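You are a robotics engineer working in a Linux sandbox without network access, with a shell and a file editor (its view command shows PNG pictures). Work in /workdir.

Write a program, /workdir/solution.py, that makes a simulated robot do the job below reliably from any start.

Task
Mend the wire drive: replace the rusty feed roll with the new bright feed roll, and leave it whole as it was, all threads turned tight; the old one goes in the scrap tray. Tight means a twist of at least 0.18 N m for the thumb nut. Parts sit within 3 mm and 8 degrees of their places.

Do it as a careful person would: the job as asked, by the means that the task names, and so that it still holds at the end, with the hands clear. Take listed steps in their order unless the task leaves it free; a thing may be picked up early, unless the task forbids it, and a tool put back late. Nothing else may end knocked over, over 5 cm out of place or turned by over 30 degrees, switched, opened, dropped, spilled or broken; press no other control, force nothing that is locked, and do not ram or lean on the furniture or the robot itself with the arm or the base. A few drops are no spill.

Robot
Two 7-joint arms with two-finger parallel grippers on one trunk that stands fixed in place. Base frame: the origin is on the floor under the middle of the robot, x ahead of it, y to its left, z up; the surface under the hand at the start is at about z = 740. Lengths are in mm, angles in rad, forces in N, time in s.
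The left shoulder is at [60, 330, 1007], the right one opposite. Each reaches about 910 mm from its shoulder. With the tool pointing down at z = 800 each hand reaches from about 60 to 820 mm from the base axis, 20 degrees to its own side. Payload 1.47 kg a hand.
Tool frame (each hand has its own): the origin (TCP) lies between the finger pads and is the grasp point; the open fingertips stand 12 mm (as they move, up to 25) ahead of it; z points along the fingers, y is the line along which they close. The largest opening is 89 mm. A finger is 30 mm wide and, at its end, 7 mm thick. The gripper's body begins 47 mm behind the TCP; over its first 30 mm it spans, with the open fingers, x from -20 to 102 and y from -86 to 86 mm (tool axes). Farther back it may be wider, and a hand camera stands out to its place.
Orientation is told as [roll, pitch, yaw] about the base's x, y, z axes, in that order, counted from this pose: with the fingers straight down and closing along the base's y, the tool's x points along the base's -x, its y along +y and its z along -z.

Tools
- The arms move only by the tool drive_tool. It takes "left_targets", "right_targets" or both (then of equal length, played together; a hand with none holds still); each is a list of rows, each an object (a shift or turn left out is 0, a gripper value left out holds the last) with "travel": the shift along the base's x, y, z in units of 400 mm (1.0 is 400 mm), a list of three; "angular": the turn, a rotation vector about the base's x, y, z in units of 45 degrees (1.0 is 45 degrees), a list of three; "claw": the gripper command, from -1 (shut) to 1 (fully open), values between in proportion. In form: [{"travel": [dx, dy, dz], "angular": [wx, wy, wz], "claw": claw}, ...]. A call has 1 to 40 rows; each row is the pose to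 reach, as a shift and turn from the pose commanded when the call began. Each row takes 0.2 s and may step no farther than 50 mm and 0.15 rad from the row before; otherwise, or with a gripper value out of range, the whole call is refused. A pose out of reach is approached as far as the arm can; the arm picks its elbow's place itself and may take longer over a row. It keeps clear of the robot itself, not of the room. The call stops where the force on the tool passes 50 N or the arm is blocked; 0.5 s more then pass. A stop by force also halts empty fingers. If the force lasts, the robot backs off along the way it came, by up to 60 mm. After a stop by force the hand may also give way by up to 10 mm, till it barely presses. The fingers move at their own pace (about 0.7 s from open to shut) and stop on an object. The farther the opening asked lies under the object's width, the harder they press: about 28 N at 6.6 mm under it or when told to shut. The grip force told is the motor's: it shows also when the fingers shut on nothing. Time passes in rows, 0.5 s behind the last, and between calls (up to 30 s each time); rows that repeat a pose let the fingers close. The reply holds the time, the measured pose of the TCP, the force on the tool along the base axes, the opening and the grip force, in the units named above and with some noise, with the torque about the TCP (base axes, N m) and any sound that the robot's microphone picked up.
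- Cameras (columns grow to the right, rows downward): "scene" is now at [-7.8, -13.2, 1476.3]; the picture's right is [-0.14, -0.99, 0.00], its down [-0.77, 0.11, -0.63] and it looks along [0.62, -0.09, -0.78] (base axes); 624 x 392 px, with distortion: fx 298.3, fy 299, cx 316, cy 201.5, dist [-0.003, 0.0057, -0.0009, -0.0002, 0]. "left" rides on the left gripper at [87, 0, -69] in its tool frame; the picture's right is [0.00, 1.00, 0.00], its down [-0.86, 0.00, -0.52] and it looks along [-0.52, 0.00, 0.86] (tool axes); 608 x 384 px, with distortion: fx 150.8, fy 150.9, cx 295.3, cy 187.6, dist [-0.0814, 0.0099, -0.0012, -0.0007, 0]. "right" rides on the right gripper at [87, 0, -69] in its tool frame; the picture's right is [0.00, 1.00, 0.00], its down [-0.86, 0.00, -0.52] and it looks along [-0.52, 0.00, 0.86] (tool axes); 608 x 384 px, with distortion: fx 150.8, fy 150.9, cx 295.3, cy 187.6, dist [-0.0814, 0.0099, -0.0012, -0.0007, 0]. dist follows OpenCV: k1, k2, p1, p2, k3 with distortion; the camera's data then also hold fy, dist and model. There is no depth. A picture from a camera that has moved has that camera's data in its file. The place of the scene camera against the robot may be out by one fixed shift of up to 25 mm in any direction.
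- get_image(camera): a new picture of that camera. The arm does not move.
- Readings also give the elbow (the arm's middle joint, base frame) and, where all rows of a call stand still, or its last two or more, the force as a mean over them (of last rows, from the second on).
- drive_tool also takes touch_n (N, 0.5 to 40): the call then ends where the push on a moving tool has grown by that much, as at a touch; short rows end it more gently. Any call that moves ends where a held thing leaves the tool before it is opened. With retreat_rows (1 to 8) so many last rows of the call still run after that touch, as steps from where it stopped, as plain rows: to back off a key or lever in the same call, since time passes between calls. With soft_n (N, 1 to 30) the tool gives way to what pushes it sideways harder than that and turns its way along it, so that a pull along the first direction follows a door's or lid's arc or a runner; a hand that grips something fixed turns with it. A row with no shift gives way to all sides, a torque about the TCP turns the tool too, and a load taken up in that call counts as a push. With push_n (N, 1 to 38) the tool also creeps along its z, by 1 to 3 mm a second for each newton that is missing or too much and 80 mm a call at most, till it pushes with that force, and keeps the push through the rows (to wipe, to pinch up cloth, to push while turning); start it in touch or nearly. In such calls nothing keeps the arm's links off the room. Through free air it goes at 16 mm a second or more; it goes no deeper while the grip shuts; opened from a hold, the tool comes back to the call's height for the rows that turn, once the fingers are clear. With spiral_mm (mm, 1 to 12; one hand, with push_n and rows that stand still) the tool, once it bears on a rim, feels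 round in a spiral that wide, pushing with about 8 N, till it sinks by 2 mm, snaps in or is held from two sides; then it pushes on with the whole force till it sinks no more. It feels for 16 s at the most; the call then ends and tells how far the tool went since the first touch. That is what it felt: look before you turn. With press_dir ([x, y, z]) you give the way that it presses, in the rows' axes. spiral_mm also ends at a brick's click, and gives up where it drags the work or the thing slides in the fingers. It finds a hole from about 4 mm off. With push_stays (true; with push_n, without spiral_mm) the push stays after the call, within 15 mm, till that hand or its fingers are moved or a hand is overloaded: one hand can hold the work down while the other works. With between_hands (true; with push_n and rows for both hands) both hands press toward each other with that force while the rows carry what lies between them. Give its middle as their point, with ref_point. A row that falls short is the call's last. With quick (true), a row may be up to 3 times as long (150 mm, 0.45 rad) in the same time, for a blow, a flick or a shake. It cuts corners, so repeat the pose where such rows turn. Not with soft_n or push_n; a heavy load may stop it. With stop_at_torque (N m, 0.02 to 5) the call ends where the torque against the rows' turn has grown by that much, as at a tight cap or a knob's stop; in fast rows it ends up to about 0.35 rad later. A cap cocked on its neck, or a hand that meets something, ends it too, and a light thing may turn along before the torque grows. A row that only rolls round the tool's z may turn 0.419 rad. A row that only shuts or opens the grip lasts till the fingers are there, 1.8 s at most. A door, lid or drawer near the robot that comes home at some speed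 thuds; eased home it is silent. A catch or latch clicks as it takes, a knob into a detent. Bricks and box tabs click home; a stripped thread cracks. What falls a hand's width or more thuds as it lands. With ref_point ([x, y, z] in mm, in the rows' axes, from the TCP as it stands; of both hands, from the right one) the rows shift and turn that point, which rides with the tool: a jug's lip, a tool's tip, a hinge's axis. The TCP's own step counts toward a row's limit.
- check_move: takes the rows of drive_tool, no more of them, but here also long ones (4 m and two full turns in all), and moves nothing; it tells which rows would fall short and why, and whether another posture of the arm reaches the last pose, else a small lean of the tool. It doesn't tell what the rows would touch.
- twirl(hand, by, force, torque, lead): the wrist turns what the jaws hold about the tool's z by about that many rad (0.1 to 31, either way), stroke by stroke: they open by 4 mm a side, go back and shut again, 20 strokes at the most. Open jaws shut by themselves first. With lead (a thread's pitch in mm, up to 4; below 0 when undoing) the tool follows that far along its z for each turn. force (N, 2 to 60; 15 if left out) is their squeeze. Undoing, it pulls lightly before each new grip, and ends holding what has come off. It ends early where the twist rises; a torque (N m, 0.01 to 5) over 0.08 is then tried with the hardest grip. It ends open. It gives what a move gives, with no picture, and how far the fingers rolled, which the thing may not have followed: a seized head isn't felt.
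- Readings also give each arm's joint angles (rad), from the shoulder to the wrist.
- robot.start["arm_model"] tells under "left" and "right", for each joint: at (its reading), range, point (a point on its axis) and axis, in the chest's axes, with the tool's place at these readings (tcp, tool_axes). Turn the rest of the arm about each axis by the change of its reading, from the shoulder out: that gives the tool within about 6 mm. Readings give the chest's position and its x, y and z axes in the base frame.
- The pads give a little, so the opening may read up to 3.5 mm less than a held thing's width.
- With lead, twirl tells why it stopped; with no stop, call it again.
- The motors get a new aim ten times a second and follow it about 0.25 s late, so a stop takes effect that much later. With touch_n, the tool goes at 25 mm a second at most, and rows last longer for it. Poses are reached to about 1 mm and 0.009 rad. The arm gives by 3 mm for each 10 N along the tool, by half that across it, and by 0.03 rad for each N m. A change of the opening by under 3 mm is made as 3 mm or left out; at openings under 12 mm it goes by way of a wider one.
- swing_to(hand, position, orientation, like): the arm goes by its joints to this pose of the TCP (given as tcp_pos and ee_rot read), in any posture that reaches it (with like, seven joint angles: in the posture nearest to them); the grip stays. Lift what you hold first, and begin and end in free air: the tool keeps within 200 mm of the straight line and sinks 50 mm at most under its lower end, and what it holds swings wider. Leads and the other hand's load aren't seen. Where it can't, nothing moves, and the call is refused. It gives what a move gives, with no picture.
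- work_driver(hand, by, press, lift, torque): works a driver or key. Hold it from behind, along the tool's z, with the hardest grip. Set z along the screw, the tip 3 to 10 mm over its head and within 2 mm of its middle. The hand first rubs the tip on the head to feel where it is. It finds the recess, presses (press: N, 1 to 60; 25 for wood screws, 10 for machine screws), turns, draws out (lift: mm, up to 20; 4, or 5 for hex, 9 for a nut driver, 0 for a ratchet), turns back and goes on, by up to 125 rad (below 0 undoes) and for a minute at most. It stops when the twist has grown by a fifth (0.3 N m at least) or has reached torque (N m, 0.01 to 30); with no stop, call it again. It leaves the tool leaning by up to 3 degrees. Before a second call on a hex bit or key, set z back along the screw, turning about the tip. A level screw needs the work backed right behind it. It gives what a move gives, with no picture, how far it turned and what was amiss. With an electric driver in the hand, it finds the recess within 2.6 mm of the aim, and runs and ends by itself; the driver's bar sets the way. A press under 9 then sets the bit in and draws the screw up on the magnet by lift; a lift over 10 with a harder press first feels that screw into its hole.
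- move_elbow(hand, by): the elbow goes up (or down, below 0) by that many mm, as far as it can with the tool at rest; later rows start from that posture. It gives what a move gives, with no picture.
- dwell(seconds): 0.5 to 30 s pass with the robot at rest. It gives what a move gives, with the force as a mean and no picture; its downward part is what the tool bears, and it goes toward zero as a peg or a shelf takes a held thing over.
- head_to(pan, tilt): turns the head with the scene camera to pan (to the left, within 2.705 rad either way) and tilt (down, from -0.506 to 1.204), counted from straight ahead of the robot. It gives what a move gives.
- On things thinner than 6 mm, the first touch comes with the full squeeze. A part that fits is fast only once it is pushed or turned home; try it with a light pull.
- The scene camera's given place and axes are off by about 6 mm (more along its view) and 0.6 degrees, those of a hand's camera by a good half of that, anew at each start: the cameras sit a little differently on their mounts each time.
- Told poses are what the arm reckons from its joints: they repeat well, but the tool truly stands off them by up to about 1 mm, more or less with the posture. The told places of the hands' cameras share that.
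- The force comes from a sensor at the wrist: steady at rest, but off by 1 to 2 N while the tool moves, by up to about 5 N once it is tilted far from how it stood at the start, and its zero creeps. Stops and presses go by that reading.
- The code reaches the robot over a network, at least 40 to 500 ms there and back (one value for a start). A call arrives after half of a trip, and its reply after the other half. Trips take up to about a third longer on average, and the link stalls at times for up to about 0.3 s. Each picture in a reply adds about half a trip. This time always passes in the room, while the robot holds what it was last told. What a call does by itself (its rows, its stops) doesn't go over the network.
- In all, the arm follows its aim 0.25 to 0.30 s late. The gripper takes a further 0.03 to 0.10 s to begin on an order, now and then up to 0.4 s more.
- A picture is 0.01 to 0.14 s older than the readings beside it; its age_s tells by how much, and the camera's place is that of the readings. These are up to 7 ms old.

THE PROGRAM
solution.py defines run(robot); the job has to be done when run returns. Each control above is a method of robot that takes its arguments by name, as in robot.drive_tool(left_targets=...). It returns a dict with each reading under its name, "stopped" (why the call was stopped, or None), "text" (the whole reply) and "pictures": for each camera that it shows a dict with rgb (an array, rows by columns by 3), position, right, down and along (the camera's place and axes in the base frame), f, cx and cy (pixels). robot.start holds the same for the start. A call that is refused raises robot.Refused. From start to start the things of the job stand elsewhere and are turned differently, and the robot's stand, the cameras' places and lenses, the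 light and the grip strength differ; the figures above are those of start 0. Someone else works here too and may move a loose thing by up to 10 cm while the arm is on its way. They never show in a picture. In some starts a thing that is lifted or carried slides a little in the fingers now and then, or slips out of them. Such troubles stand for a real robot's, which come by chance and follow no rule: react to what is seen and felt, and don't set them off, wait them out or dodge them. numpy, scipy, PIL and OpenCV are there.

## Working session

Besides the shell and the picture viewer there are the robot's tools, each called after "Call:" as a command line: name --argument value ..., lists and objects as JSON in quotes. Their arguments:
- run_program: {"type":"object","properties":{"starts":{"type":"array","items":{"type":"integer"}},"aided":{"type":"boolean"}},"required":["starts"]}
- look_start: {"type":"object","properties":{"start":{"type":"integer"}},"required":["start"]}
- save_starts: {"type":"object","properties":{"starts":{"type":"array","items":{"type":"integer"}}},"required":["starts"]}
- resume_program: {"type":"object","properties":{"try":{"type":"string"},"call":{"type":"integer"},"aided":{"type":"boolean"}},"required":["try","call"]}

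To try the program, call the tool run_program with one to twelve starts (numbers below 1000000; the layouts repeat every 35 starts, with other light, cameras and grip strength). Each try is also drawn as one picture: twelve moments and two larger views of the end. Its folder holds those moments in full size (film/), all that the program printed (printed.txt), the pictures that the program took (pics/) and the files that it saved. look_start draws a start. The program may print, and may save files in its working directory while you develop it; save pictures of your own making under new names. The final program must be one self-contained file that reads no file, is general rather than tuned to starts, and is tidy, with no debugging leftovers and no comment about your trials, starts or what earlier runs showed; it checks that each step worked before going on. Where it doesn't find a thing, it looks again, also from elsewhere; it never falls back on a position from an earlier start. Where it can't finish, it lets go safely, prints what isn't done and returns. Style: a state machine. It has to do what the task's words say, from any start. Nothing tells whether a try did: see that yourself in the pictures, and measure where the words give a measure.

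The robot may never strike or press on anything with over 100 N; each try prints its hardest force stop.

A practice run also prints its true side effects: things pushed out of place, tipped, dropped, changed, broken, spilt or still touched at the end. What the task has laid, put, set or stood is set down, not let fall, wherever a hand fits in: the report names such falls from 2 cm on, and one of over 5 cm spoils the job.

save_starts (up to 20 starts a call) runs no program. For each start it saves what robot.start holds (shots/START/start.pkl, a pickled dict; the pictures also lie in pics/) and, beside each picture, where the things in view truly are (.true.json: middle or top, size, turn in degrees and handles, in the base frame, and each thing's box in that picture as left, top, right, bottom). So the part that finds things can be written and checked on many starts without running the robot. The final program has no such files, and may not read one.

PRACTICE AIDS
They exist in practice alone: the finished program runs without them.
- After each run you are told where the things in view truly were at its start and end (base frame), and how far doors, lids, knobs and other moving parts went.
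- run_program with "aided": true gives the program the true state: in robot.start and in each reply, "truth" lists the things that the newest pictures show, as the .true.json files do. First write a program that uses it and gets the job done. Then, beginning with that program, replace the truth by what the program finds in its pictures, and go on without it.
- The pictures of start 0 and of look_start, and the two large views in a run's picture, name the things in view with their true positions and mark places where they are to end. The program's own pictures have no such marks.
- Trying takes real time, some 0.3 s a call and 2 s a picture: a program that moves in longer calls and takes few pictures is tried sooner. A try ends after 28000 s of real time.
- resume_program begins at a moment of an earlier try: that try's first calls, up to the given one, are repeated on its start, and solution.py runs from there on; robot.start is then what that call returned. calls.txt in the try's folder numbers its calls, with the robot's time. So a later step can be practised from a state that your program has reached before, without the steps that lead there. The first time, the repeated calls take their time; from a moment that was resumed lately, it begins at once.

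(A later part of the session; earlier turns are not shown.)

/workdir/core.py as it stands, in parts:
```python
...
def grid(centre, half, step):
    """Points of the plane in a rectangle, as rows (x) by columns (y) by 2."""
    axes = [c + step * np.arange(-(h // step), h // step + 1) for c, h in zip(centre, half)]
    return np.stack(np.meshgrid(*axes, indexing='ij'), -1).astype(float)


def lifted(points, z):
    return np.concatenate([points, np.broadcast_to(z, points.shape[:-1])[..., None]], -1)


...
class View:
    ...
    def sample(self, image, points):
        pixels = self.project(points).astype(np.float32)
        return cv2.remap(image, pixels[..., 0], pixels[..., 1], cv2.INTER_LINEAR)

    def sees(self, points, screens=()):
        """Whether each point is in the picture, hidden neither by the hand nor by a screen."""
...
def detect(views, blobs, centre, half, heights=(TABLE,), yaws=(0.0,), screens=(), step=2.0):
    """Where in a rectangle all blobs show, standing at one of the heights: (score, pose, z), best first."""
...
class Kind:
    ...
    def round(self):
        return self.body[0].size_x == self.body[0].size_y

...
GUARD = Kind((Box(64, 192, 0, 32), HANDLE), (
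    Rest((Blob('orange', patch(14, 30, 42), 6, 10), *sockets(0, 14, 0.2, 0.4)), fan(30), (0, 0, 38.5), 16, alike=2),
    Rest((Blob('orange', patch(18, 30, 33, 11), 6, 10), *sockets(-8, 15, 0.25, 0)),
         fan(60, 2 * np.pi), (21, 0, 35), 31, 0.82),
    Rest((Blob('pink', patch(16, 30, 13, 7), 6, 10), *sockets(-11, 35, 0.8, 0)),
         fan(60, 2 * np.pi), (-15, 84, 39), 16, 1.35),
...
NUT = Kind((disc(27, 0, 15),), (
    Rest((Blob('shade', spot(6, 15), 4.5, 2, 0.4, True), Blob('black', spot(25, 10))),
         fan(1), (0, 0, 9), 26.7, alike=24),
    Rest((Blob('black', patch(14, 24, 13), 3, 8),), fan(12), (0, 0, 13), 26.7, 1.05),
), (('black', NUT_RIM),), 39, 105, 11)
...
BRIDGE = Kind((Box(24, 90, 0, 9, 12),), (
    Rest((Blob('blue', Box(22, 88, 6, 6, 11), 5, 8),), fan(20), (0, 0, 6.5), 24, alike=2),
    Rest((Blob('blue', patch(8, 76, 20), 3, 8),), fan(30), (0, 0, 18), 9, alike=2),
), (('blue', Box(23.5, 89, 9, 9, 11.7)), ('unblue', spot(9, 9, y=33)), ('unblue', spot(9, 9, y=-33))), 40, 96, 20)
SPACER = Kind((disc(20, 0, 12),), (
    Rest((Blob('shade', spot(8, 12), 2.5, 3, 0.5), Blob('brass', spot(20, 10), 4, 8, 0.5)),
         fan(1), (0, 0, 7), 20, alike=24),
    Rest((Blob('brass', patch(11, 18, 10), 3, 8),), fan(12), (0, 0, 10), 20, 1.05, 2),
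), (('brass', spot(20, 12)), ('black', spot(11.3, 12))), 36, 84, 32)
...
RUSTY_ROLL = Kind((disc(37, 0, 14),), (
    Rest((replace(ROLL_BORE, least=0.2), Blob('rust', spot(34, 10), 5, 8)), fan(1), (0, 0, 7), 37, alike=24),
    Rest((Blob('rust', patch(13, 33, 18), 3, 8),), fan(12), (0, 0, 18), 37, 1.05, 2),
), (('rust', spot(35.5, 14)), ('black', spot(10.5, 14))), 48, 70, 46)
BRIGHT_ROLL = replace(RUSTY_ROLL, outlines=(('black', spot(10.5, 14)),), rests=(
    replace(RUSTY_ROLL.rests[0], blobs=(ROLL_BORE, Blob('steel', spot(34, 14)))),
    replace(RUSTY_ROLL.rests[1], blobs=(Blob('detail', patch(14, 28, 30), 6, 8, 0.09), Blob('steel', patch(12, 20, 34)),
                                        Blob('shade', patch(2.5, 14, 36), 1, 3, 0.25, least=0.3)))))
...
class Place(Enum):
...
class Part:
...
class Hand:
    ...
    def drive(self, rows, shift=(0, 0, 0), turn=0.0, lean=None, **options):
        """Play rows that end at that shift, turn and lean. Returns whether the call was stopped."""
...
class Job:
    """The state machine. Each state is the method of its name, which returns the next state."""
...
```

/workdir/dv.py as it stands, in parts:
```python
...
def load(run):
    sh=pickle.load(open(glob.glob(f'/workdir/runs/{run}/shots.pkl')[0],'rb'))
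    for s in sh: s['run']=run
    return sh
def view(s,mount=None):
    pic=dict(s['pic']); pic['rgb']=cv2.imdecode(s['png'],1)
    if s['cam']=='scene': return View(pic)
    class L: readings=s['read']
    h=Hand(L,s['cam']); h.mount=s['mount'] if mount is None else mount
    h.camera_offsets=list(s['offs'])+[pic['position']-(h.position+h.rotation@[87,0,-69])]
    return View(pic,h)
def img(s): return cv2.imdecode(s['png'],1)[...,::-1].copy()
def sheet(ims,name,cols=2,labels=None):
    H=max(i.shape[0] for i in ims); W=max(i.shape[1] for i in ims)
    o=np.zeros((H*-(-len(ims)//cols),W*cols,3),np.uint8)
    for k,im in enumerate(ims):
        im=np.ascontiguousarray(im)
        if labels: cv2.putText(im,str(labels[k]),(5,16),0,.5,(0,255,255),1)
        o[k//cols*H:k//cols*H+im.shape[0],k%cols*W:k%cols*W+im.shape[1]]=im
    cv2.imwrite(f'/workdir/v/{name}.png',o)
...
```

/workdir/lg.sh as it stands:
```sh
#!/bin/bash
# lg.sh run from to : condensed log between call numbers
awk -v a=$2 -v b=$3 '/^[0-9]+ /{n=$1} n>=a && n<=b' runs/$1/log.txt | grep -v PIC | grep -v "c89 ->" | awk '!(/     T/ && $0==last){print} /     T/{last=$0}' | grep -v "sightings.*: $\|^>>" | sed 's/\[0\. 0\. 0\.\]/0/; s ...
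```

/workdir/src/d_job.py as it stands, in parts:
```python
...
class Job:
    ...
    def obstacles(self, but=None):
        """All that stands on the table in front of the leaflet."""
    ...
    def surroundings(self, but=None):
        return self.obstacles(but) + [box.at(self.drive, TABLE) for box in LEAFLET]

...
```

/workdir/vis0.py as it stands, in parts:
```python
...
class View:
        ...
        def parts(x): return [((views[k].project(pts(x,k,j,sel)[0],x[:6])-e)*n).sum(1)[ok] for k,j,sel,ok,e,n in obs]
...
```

Call:
run_program --starts '[164,165,166,167,168,169,170,171,172,173,174,189]'

```text
start 164: the program ran to its end; ended at 764 s after 340 calls; force stops 0; side effects: none; picture: runs/032_start164/film.png
truly, at the start (base frame, mm): bright feed roll middle [668.0, 83.0, 817.0], turned -90.0 degrees; bright feed roll middle [585.0, 99.0, 747.0], turned -179.0 degrees; axle bridge middle [668.0, 50.0, 841.0], turned -90.0 degrees; thumb nut middle [668.0, 83.0, 853.0], turned -90.0 degrees; thumb nut middle [668.0, 17.0, 853.0], turned -90.0 degrees; finger guard middle [660.0, 50.0, 865.0], turned -90.0 degrees; rusty feed roll middle [668.0, 17.0, 817.0], turned -90.0 degrees; scrap top [638.0, -210.0, 744.0], turned -90.0 degrees; scrap tray middle [638.0, -210.0, 755.0], turned -90.0 degrees
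truly, at the end (base frame, mm): bright feed roll middle [668.0, 83.0, 817.0], turned -90.0 degrees; brass spacer middle [668.0, 83.0, 830.0], turned -90.0 degrees; bright feed roll middle [668.0, 17.0, 817.0], turned -105.0 degrees; brass spacer middle [668.0, 17.0, 830.0], turned -91.0 degrees; axle bridge middle [669.0, 50.0, 841.0], turned -91.0 degrees; thumb nut middle [668.0, 83.0, 853.0], turned 151.0 degrees; thumb nut middle [668.0, 17.0, 853.0], turned 172.0 degrees; finger guard middle [660.0, 50.0, 865.0], turned -90.0 degrees; rusty feed roll middle [645.0, -216.0, 751.0], turned -83.0 degrees; scrap top [638.0, -210.0, 744.0], turned -90.0 degrees
!! 183 pick the fingers shut to 0.0 mm on the new roll
  seen 200 1.46 r0 [-166, 54] y0 z-0.9 TABLE
left: 0

start 165: the program ran to its end; ended at 894 s after 450 calls; force stops 0; side effects: none; picture: runs/032_start165/film.png
truly, at the start (base frame, mm): bright feed roll middle [668.0, 183.0, 817.0], turned -90.0 degrees; bright feed roll middle [475.0, 178.0, 747.0], turned 1.0 degrees; axle bridge middle [668.0, 150.0, 841.0], turned -90.0 degrees; thumb nut middle [668.0, 183.0, 853.0], turned -90.0 degrees; thumb nut middle [668.0, 117.0, 853.0], turned -90.0 degrees; finger guard middle [660.0, 150.0, 865.0], turned -90.0 degrees; rusty feed roll middle [668.0, 117.0, 817.0], turned -90.0 degrees; scrap top [638.0, -110.0, 744.0], turned -90.0 degrees; scrap tray middle [638.0, -110.0, 755.0], turned -90.0 degrees
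truly, at the end (base frame, mm): bright feed roll middle [668.0, 183.0, 817.0], turned -90.0 degrees; bright feed roll middle [668.0, 117.0, 817.0], turned -62.0 degrees; axle bridge middle [669.0, 149.0, 841.0], turned -90.0 degrees; thumb nut middle [668.0, 183.0, 853.0], turned 168.0 degrees; thumb nut middle [668.0, 117.0, 853.0], turned 180.0 degrees; finger guard middle [660.0, 150.0, 865.0], turned -90.0 degrees; rusty feed roll middle [638.0, -105.0, 751.0], turned -90.0 degrees; scrap top [638.0, -110.0, 744.0], turned -90.0 degrees
!! 182 pick the fingers shut to 0.0 mm on the new roll
  seen 199 1.47 r0 [-202, 104] y-0 z-0.9 ASTRAY
  seen 227 1.48 r0 [-230, 7] y-85 z-0.7 TABLE
!! 233 seat the new roll has left the fingers
  seen 235 1.48 r0 [-230, 7] y-85 z-0.7 LOST
!! 240 take_off the fingers shut to 9.9 mm on the new roll
  seen 257 1.47 r0 [-149, -33] y-85 z-0.6 TABLE
!! 279 seat the axle bridge has left the fingers
!! 286 take_off the fingers shut to 0.0 mm on the axle bridge
  seen 303 0.98 r0 [-69, 0] y-4 z-1.1 ASTRAY
  seen 325 1.05 r0 [-129, 0] y-4 z-0.9 TABLE
left: 0

start 166: the program ran to its end; ended at 762 s after 379 calls; force stops 0; side effects: none; picture: runs/032_start166/film.png
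truly, at the start (base frame, mm): bright feed roll middle [618.0, 133.0, 817.0], turned -90.0 degrees; bright feed roll middle [438.0, 113.0, 747.0], turned -153.0 degrees; axle bridge middle [618.0, 100.0, 841.0], turned -90.0 degrees; thumb nut middle [618.0, 133.0, 853.0], turned -90.0 degrees; thumb nut middle [618.0, 67.0, 853.0], turned -90.0 degrees; finger guard middle [610.0, 100.0, 865.0], turned -90.0 degrees; rusty feed roll middle [618.0, 67.0, 817.0], turned -90.0 degrees; scrap top [588.0, -160.0, 744.0], turned -90.0 degrees
truly, at the end (base frame, mm): bright feed roll middle [618.0, 133.0, 817.0], turned -90.0 degrees; brass spacer middle [618.0, 133.0, 830.0], turned -90.0 degrees; bright feed roll middle [618.0, 67.0, 817.0], turned -153.0 degrees; brass spacer middle [619.0, 67.0, 830.0], turned -102.0 degrees; axle bridge middle [619.0, 100.0, 841.0], turned -90.0 degrees; thumb nut middle [618.0, 133.0, 853.0], turned -125.0 degrees; thumb nut middle [618.0, 67.0, 853.0], turned -177.0 degrees; finger guard middle [610.0, 100.0, 865.0], turned -90.0 degrees; rusty feed roll middle [589.0, -161.0, 751.0], turned -89.0 degrees; scrap top [588.0, -160.0, 744.0], turned -90.0 degrees; scrap tray middle [588.0, -160.0, 755.0], turned -90.0 degrees
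!! 159 take_off the rusty roll has left the fingers
!! 176 pick the fingers shut to 0.0 mm on the rusty roll
  seen 195 1.46 r0 [-390, -56] y0 z0.5 TABLE
!! 296 seat the left thumb nut has left the fingers
  seen 314 1.43 r0 [-102, 33] y313 z-0.5 TABLE
left: 0

start 167: the program ran to its end; ended at 718 s after 367 calls; force stops 0; side effects: none; picture: runs/032_start167/film.png
truly, at the start (base frame, mm): bright feed roll middle [668.0, -67.0, 817.0], turned -90.0 degrees; bright feed roll middle [653.0, 105.0, 747.0], turned -97.0 degrees; axle bridge middle [668.0, -100.0, 841.0], turned -90.0 degrees; thumb nut middle [668.0, -67.0, 853.0], turned -90.0 degrees; thumb nut middle [668.0, -133.0, 853.0], turned -90.0 degrees; finger guard middle [660.0, -100.0, 865.0], turned -90.0 degrees; rusty feed roll middle [668.0, -133.0, 817.0], turned -90.0 degrees; scrap top [638.0, -360.0, 744.0], turned -90.0 degrees; scrap tray middle [638.0, -360.0, 755.0], turned -90.0 degrees
truly, at the end (base frame, mm): bright feed roll middle [668.0, -67.0, 817.0], turned -90.0 degrees; brass spacer middle [668.0, -67.0, 830.0], turned -90.0 degrees; bright feed roll middle [668.0, -133.0, 817.0], turned -127.0 degrees; brass spacer middle [669.0, -133.0, 830.0], turned -125.0 degrees; axle bridge middle [669.0, -100.0, 841.0], turned -90.0 degrees; thumb nut middle [668.0, -67.0, 853.0], turned -145.0 degrees; thumb nut middle [668.0, -133.0, 853.0], turned 171.0 degrees; finger guard middle [660.0, -100.0, 865.0], turned -90.0 degrees; rusty feed roll middle [638.0, -362.0, 751.0], turned -90.0 degrees; scrap top [638.0, -360.0, 744.0], turned -90.0 degrees
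!! 168 lay the new roll has left the fingers
  seen 191 0.98 r0 [-63, 207] y18 z-2.4 TABLE
!! 287 pick the fingers shut to 0.0 mm on the left thumb nut
  seen 304 1.46 r0 [-63, 193] y-29 z-1.0 TABLE
left: 0

start 168: the program ran to its end; ended at 879 s after 368 calls; force stops 0; side effects: none; picture: runs/032_start168/film.png
truly, at the start (base frame, mm): bright feed roll middle [668.0, 83.0, 817.0], turned -90.0 degrees; bright feed roll middle [643.0, 312.0, 747.0], turned -87.0 degrees; axle bridge middle [668.0, 50.0, 841.0], turned -90.0 degrees; thumb nut middle [668.0, 83.0, 853.0], turned -90.0 degrees; thumb nut middle [668.0, 17.0, 853.0], turned -90.0 degrees; finger guard middle [660.0, 50.0, 865.0], turned -90.0 degrees; rusty feed roll middle [668.0, 17.0, 817.0], turned -90.0 degrees; scrap top [638.0, -210.0, 744.0], turned -90.0 degrees
truly, at the end (base frame, mm): bright feed roll middle [668.0, 83.0, 817.0], turned -90.0 degrees; brass spacer middle [668.0, 83.0, 830.0], turned -90.0 degrees; bright feed roll middle [668.0, 17.0, 817.0], turned -87.0 degrees; brass spacer middle [668.0, 17.0, 830.0], turned -135.0 degrees; axle bridge middle [669.0, 50.0, 841.0], turned -90.0 degrees; thumb nut middle [668.0, 83.0, 853.0], turned 163.0 degrees; thumb nut middle [668.0, 17.0, 853.0], turned 159.0 degrees; finger guard middle [660.0, 50.0, 865.0], turned -90.0 degrees; rusty feed roll middle [636.0, -209.0, 751.0], turned -46.0 degrees; scrap top [638.0, -210.0, 744.0], turned -90.0 degrees
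!! 198 seat the axle bridge has left the fingers
  seen 217 1.14 r0 [-104, 0] y-0 z-0.6 ASTRAY
  seen 243 1.10 r0 [-80, 225] y-13 z-0.5 TABLE
left: 0

start 169: the program ran to its end; ended at 619 s after 316 calls; force stops 0; side effects: none; picture: runs/032_start169/film.png
truly, at the start (base frame, mm): bright feed roll middle [618.0, 33.0, 817.0], turned -90.0 degrees; bright feed roll middle [511.0, 189.0, 747.0], turned -15.0 degrees; axle bridge middle [618.0, 0.0, 841.0], turned -90.0 degrees; thumb nut middle [618.0, 33.0, 853.0], turned -90.0 degrees; thumb nut middle [618.0, -33.0, 853.0], turned -90.0 degrees; finger guard middle [610.0, 0.0, 865.0], turned -90.0 degrees; rusty feed roll middle [618.0, -33.0, 817.0], turned -90.0 degrees; scrap top [588.0, -260.0, 744.0], turned -90.0 degrees; scrap tray middle [588.0, -260.0, 755.0], turned -90.0 degrees
truly, at the end (base frame, mm): bright feed roll middle [618.0, 33.0, 817.0], turned -90.0 degrees; bright feed roll middle [619.0, -33.0, 817.0], turned -15.0 degrees; axle bridge middle [619.0, 0.0, 841.0], turned -90.0 degrees; thumb nut middle [618.0, 33.0, 853.0], turned 174.0 degrees; thumb nut middle [618.0, -33.0, 853.0], turned 164.0 degrees; finger guard middle [610.0, 0.0, 865.0], turned -90.0 degrees; rusty feed roll middle [589.0, -260.0, 751.0], turned -90.0 degrees; scrap top [588.0, -260.0, 744.0], turned -90.0 degrees; scrap tray middle [588.0, -260.0, 755.0], turned -90.0 degrees
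left: 0

start 170: the program ran to its end; ended at 617 s after 320 calls; force stops 0; side effects: none; picture: runs/032_start170/film.png
truly, at the start (base frame, mm): bright feed roll middle [618.0, 83.0, 817.0], turned -90.0 degrees; bright feed roll middle [597.0, 271.0, 747.0], turned -124.0 degrees; axle bridge middle [618.0, 50.0, 841.0], turned -90.0 degrees; thumb nut middle [618.0, 83.0, 853.0], turned -90.0 degrees; thumb nut middle [618.0, 17.0, 853.0], turned -90.0 degrees; finger guard middle [610.0, 50.0, 865.0], turned -90.0 degrees; rusty feed roll middle [618.0, 17.0, 817.0], turned -90.0 degrees; scrap top [588.0, -210.0, 744.0], turned -90.0 degrees
truly, at the end (base frame, mm): bright feed roll middle [618.0, 83.0, 817.0], turned -90.0 degrees; brass spacer middle [618.0, 83.0, 830.0], turned -90.0 degrees; bright feed roll middle [618.0, 17.0, 817.0], turned -109.0 degrees; brass spacer middle [618.0, 17.0, 830.0], turned -90.0 degrees; axle bridge middle [618.0, 50.0, 841.0], turned -90.0 degrees; thumb nut middle [618.0, 83.0, 853.0], turned -139.0 degrees; thumb nut middle [618.0, 17.0, 853.0], turned 173.0 degrees; finger guard middle [610.0, 50.0, 865.0], turned -90.0 degrees; rusty feed roll middle [590.0, -216.0, 751.0], turned -45.0 degrees; scrap top [588.0, -210.0, 744.0], turned -90.0 degrees; scrap tray middle [588.0, -210.0, 755.0], turned -90.0 degrees
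left: 0

start 171: the program ran to its end; ended at 643 s after 316 calls; force stops 0; side effects: none; picture: runs/032_start171/film.png
truly, at the start (base frame, mm): bright feed roll middle [668.0, 83.0, 817.0], turned -90.0 degrees; bright feed roll middle [584.0, 241.0, 747.0], turned 86.0 degrees; axle bridge middle [668.0, 50.0, 841.0], turned -90.0 degrees; thumb nut middle [668.0, 83.0, 853.0], turned -90.0 degrees; thumb nut middle [668.0, 17.0, 853.0], turned -90.0 degrees; finger guard middle [660.0, 50.0, 865.0], turned -90.0 degrees; rusty feed roll middle [668.0, 17.0, 817.0], turned -90.0 degrees; scrap top [638.0, -210.0, 744.0], turned -90.0 degrees; scrap tray middle [638.0, -210.0, 755.0], turned -90.0 degrees
truly, at the end (base frame, mm): bright feed roll middle [668.0, 83.0, 817.0], turned -90.0 degrees; brass spacer middle [668.0, 83.0, 830.0], turned -90.0 degrees; bright feed roll middle [668.0, 18.0, 817.0], turned 85.0 degrees; brass spacer middle [668.0, 17.0, 830.0], turned -119.0 degrees; axle bridge middle [668.0, 51.0, 841.0], turned -90.0 degrees; thumb nut middle [668.0, 83.0, 853.0], turned 156.0 degrees; thumb nut middle [668.0, 17.0, 853.0], turned -131.0 degrees; finger guard middle [660.0, 50.0, 865.0], turned -90.0 degrees; rusty feed roll middle [634.0, -211.0, 751.0], turned -90.0 degrees; scrap top [638.0, -210.0, 744.0], turned -90.0 degrees
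left: 0

start 172: the program ran to its end; ended at 599 s after 307 calls; force stops 0; side effects: none; picture: runs/032_start172/film.png
truly, at the start (base frame, mm): bright feed roll middle [668.0, -17.0, 817.0], turned -90.0 degrees; bright feed roll middle [525.0, -83.0, 747.0], turned -13.0 degrees; axle bridge middle [668.0, -50.0, 841.0], turned -90.0 degrees; thumb nut middle [668.0, -17.0, 853.0], turned -90.0 degrees; thumb nut middle [668.0, -83.0, 853.0], turned -90.0 degrees; finger guard middle [660.0, -50.0, 865.0], turned -90.0 degrees; rusty feed roll middle [668.0, -83.0, 817.0], turned -90.0 degrees; scrap top [638.0, -310.0, 744.0], turned -90.0 degrees; scrap tray middle [638.0, -310.0, 755.0], turned -90.0 degrees
truly, at the end (base frame, mm): bright feed roll middle [668.0, -17.0, 817.0], turned -90.0 degrees; bright feed roll middle [668.0, -83.0, 817.0], turned -14.0 degrees; brass spacer middle [668.0, -82.0, 830.0], turned -90.0 degrees; axle bridge middle [669.0, -49.0, 841.0], turned -90.0 degrees; thumb nut middle [668.0, -17.0, 853.0], turned 172.0 degrees; thumb nut middle [668.0, -83.0, 853.0], turned 176.0 degrees; finger guard middle [660.0, -50.0, 865.0], turned -90.0 degrees; rusty feed roll middle [638.0, -311.0, 751.0], turned -90.0 degrees; scrap top [638.0, -310.0, 744.0], turned -90.0 degrees
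left: 0

start 173: the program ran to its end; ended at 618 s after 305 calls; force stops 0; side effects: none; picture: runs/032_start173/film.png
truly, at the start (base frame, mm): bright feed roll middle [618.0, -17.0, 817.0], turned -90.0 degrees; bright feed roll middle [445.0, -163.0, 747.0], turned 11.0 degrees; axle bridge middle [618.0, -50.0, 841.0], turned -90.0 degrees; thumb nut middle [618.0, -17.0, 853.0], turned -90.0 degrees; thumb nut middle [618.0, -83.0, 853.0], turned -90.0 degrees; finger guard middle [610.0, -50.0, 865.0], turned -90.0 degrees; rusty feed roll middle [618.0, -83.0, 817.0], turned -90.0 degrees; scrap top [588.0, -310.0, 744.0], turned -90.0 degrees
truly, at the end (base frame, mm): bright feed roll middle [618.0, -17.0, 817.0], turned -90.0 degrees; bright feed roll middle [618.0, -83.0, 817.0], turned 11.0 degrees; brass spacer middle [618.0, -83.0, 830.0], turned -90.0 degrees; axle bridge middle [619.0, -50.0, 841.0], turned -90.0 degrees; thumb nut middle [618.0, -17.0, 853.0], turned 171.0 degrees; thumb nut middle [618.0, -83.0, 853.0], turned -147.0 degrees; finger guard middle [610.0, -50.0, 865.0], turned -90.0 degrees; rusty feed roll middle [589.0, -312.0, 751.0], turned -95.0 degrees; scrap top [588.0, -310.0, 744.0], turned -90.0 degrees; scrap tray middle [588.0, -310.0, 755.0], turned -90.0 degrees
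left: 0

start 174: the program ran to its end; ended at 668 s after 321 calls; force stops 0; side effects: none; picture: runs/032_start174/film.png
truly, at the start (base frame, mm): bright feed roll middle [618.0, 33.0, 817.0], turned -90.0 degrees; bright feed roll middle [628.0, 186.0, 747.0], turned 98.0 degrees; axle bridge middle [618.0, 0.0, 841.0], turned -90.0 degrees; thumb nut middle [618.0, 33.0, 853.0], turned -90.0 degrees; thumb nut middle [618.0, -33.0, 853.0], turned -90.0 degrees; finger guard middle [610.0, 0.0, 865.0], turned -90.0 degrees; rusty feed roll middle [618.0, -33.0, 817.0], turned -90.0 degrees; scrap top [588.0, -260.0, 744.0], turned -90.0 degrees; scrap tray middle [588.0, -260.0, 755.0], turned -90.0 degrees
truly, at the end (base frame, mm): bright feed roll middle [618.0, 33.0, 817.0], turned -90.0 degrees; brass spacer middle [618.0, 33.0, 830.0], turned -90.0 degrees; bright feed roll middle [618.0, -33.0, 817.0], turned 142.0 degrees; brass spacer middle [618.0, -33.0, 830.0], turned -1.0 degrees; axle bridge middle [618.0, 0.0, 841.0], turned -90.0 degrees; thumb nut middle [618.0, 33.0, 853.0], turned 174.0 degrees; thumb nut middle [618.0, -33.0, 853.0], turned 173.0 degrees; finger guard middle [610.0, 0.0, 865.0], turned -90.0 degrees; rusty feed roll middle [594.0, -263.0, 751.0], turned -90.0 degrees; scrap top [588.0, -260.0, 744.0], turned -90.0 degrees; scrap tray middle [588.0, -260.0, 755.0], turned -90.0 degrees
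left: 0

start 189: the program ran to its end; ended at 1822 s after 1010 calls; force stops 0; side effects: none; picture: runs/032_start189/film.png
truly, at the start (base frame, mm): bright feed roll middle [668.0, -17.0, 817.0], turned -90.0 degrees; bright feed roll middle [756.0, 187.0, 747.0], turned -41.0 degrees; axle bridge middle [668.0, -50.0, 841.0], turned -90.0 degrees; thumb nut middle [668.0, -17.0, 853.0], turned -90.0 degrees; thumb nut middle [668.0, -83.0, 853.0], turned -90.0 degrees; finger guard middle [660.0, -50.0, 865.0], turned -90.0 degrees; rusty feed roll middle [668.0, -83.0, 817.0], turned -90.0 degrees; scrap top [638.0, -310.0, 744.0], turned -90.0 degrees; scrap tray middle [638.0, -310.0, 755.0], turned -90.0 degrees
truly, at the end (base frame, mm): bright feed roll middle [668.0, -17.0, 817.0], turned -90.0 degrees; brass spacer middle [668.0, -17.0, 830.0], turned -90.0 degrees; bright feed roll middle [696.0, 187.0, 747.0], turned -41.0 degrees; brass spacer middle [513.0, 146.0, 746.0], turned -90.0 degrees; axle bridge middle [528.0, -290.0, 744.0], turned -90.0 degrees; thumb nut middle [543.0, 71.0, 747.0], turned -172.0 degrees; thumb nut middle [542.0, -169.0, 747.0], turned -169.0 degrees; finger guard middle [422.0, -48.0, 765.0], turned -90.0 degrees; rusty feed roll middle [639.0, -310.0, 751.0], turned -90.0 degrees; scrap top [638.0, -310.0, 744.0], turned -90.0 degrees
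!! 166 find the new roll does not lie as it did
  seen 296 0.78 r1 [99, -42] y45 z88.0 ASTRAY
!! 301 rescue the fingers shut to 0.0 mm on the new roll
  seen 425 0.90 r1 [97, -45] y-15 z78.0 ASTRAY
!! 430 rescue the fingers shut to 0.0 mm on the new roll
  seen 484 0.80 r1 [103, -12] y-0 z60.0 ASTRAY
!! 489 rescue the fingers shut to 0.0 mm on the new roll
  seen 611 0.74 r1 [97, -45] y-15 z78.0 ASTRAY
!! 616 rescue the fingers shut to 0.0 mm on the new roll
  seen 730 0.63 r1 [103, -12] y-0 z60.0 ASTRAY
!! 735 rescue the fingers shut to 0.0 mm on the new roll
  seen 947 0.57 r1 [83, 210] y-30 z0.0 ASTRAY
  seen 1001 0.85 r1 [97, -8] y-0 z74.0 ASTRAY
!! 1006 rescue the fingers shut to 0.0 mm on the new roll
left: 6
```

```bash
cd /workdir && grep -n "drive \[" runs/032_start189/log.txt | head -1 | cut -c1-200; W=170 ./lg.sh 032_start189 160 215 | head -30; python3 - <<'E'
import sys; sys.path.insert(0,'/workdir')
from dv import *
sh=[s for s in load('032_start189') if s['state']=='search'][:4]
print([(s['n'],s['cam'],s['read'][s['cam']+'_tcp_pos']) for s in sh])
sheet([img(s) for s in sh],'a',2)
E
```

```text
18:   drive [667.81 -49.82  -0.01] mount [ 2.25  1.56 -2.85] [-0.08  0.05  0.01] new [755.81 186.18  -0.01] rusty (0, -33.0)
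160 R t342 5r d[ -7.9 9.4 -94. ] a-0.01 -> [638.0, -310.6, 805.9] [-0.002, -0.002, -1.573] F [0.1, -0.5, -0.7] Tz 0.0 w 36.8 j7 -1.5 
161 R t345 11r d[ 0. 0. -43.] a0.00 touch_n=3 -> [638.4, -310.3, 770.6] [-0.002, -0.002, -1.573] F [0.1, -0.3, 0.3] Tz 0.0 w 36.8 j7 -1.5  11 (right hand): TOUCH
162 R t346 1r d0 a0.00 c48 -> [638.0, -310.2, 770.4] [-0.002, -0.002, -1.573] F [0.0, -0.2, 0.5] Tz -0.01 w 48.4 j7 -1.5 
163 R t348 4r d[ 0. 0. 99.4] a0.00 -> [637.6, -310.3, 870.5] [0.0, -0.002, -1.573] F [-0.1, -0.1, 0.5] Tz -0.02 w 48.4 j7 -1.5 
## FIND new roll
165 R t350 8r d[-217.9 30.6 89.9] a0.01 -> [420.0, -279.9, 959.3] [-0.002, -0.002, -1.573] F [-0.1, -0.3, 0.7] Tz -0.02 w 48.4 j7 -1.5 
166 R t352 swing_to -> [329.7, -320.5, 1080.4] [0.005, 0.003, -1.572] F [-0.2, -0.7, 0.2] Tz -0.01 w 48.4 j7 -1.6 
!! TROUBLE the new roll does not lie as it did
## RECOVER new roll
## SEARCH new roll
 sightings 3s: 0.76 r1 [79, 49] y45 z88.0 | 0.66 r1 [93, 15] y-0 z60.0 | 0.62 r0 [-3, 57] y-0 z81.0 | 0.53 r0 [105, 15] y-0 z60.0 | 0.49 r0 [73, 43] y-0 z88.0
175 L t371 17r d[-248.1 93.8 20. ] a-3.69 -> [419.6, 280.1, 959.8] [-0.002, 0.005, 1.569] F [0.3, 0.0, 0.5] Tz 0.0 w 88.8 j7 -0.8 
176 L t373 swing_to -> [329.8, 320.0, 1080.3] [-0.002, 0.002, 1.574] F [0.3, 0.4, 0.4] Tz 0.01 w 88.8 j7 -1.5 
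 sightings 1s: 0.45 r1 [97, 15] y-75 z78.0
 sightings 1s: 0.39 r0 [78, 35] y-0 z90.0
201 R t412 19r d[-245.1 -286.6 50. ] a3.42 -> [420.3, -279.8, 960.2] [-0.002, 0.002, -1.567] F [0.0, -0.3, 0.4] Tz -0.01 w 88.3 j7 -1.1 
202 R t414 swing_to -> [330.2, -319.6, 1080.0] [0.004, 0.002, -1.574] F [0.0, -0.2, 0.3] Tz -0.01 w 88.3 j7 -1.5 
 sightings 3s: 0.47 r1 [-280, 354] y-75 z0.0 | 0.46 r0 [53, 46] y-0 z78.0 | 0.45 r0 [-205, 99] y-0 z32.0 | 0.43 r1 [36, 500] y15 z0.0 | 0.43 r0 [93, 72] y-0 z78.0
[(168, 'left', [667.6, 186.0, 940.3]), (170, 'left', [668.1, 186.4, 940.3]), (172, 'left', [667.9, 186.6, 939.8]), (174, 'left', [668.0, 186.6, 939.6])]
```

View /workdir/v/a.png

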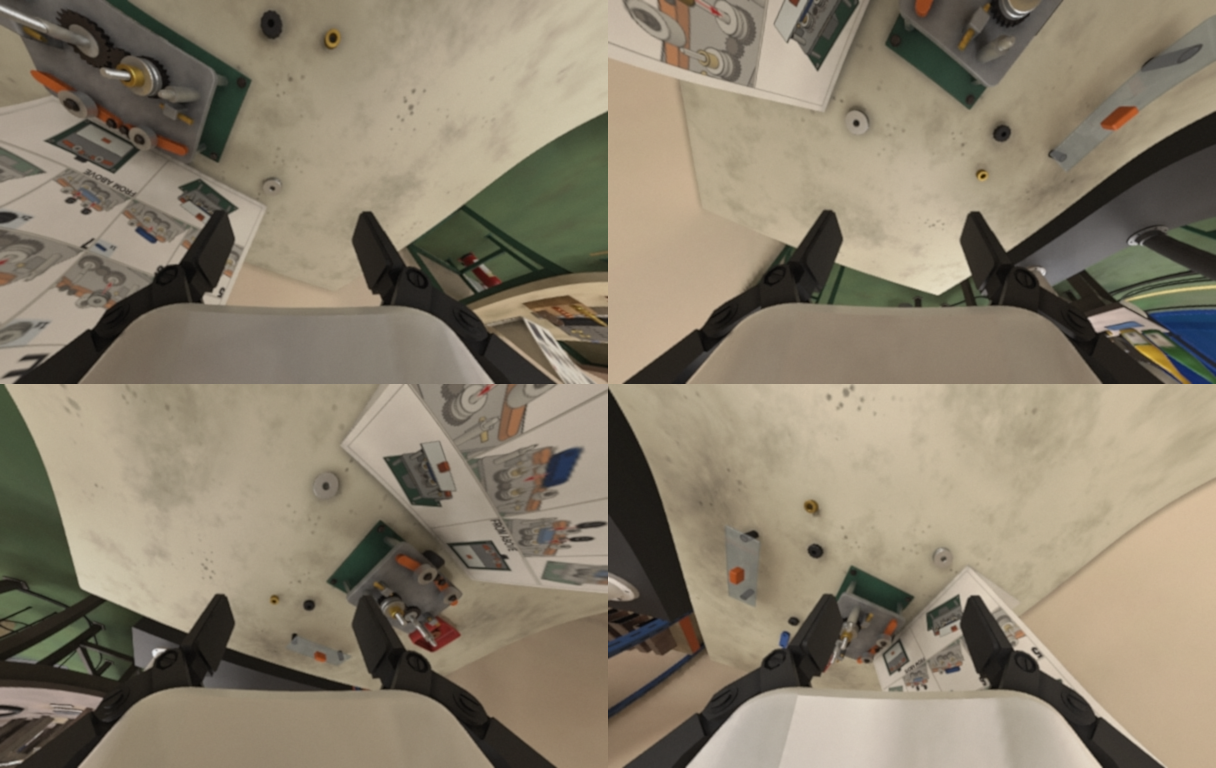

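```bash
cd /workdir && cat > mk.py <<'E'
from dv import *
import spy
def mk(s):
    class R: start=s['read']
    j=Job(R); j.drive=s['drive']; j.tray=s['tray']; K=dict(guard=GUARD,nut=NUT,bridge=BRIDGE,spacer=SPACER,rusty=RUSTY_ROLL,bright=BRIGHT_ROLL)
    j.parts=[Part(n,K[k],h,Place[p],pose) for n,k,h,p,pose in s['parts']]; j.guard=j.parts[0]; j.steps=[([p for p in j.parts if p.name==s['part']][0],Place.TABLE)]
    return j
E
python3 - <<'E'
from mk import *
sh=[s for s in load('032_start189') if s['state']=='search'][:4]
j=mk(sh[0]); V=[view(s) for s in sh]
for scr in (j.surroundings(j.part),j.obstacles(j.part)):
    print([(round(float(a),2),b[:2]-j.drive[:2],c) for a,b,c in detect(V,BRIGHT_ROLL.rests[0].blobs,(750,186),(40,40),(740.,746.),screens=scr)[:2]])
# leaflet: rectified table-plane images from the worker's survey views
ims=[]
for run in ('032_start189','032_start164','032_start170','031_start152'):
    S=[s for s in load(run) if s['state']=='survey']; j=[s for s in load(run) if s['state']!='survey' and s['cam']!='scene'][0]
    g=grid(j['drive'][:2]+[130,0],(70,330),1)
    best=max(S,key=lambda s: view(s,j['mount']).sees(lifted(g,740)).sum()); v=view(best,j['mount'])
    im=v.sample(img(best),lifted(g,740.)).copy()
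    for x in (100,120): im[x-60,::4]=(0,0,255)
    for y in (-300,-250,-200,200,250,300): im[::4,y+330]=(255,0,0)
    ims.append(cv2.resize(im[::-1,::-1],None,fx=2,fy=2))
sheet(ims,'a',1)
E
```

```text
[(0.37, array([ 89.85, 228.05]), 746.0)]
[(0.52, array([ 91.85, 228.05]), 746.0)]
```

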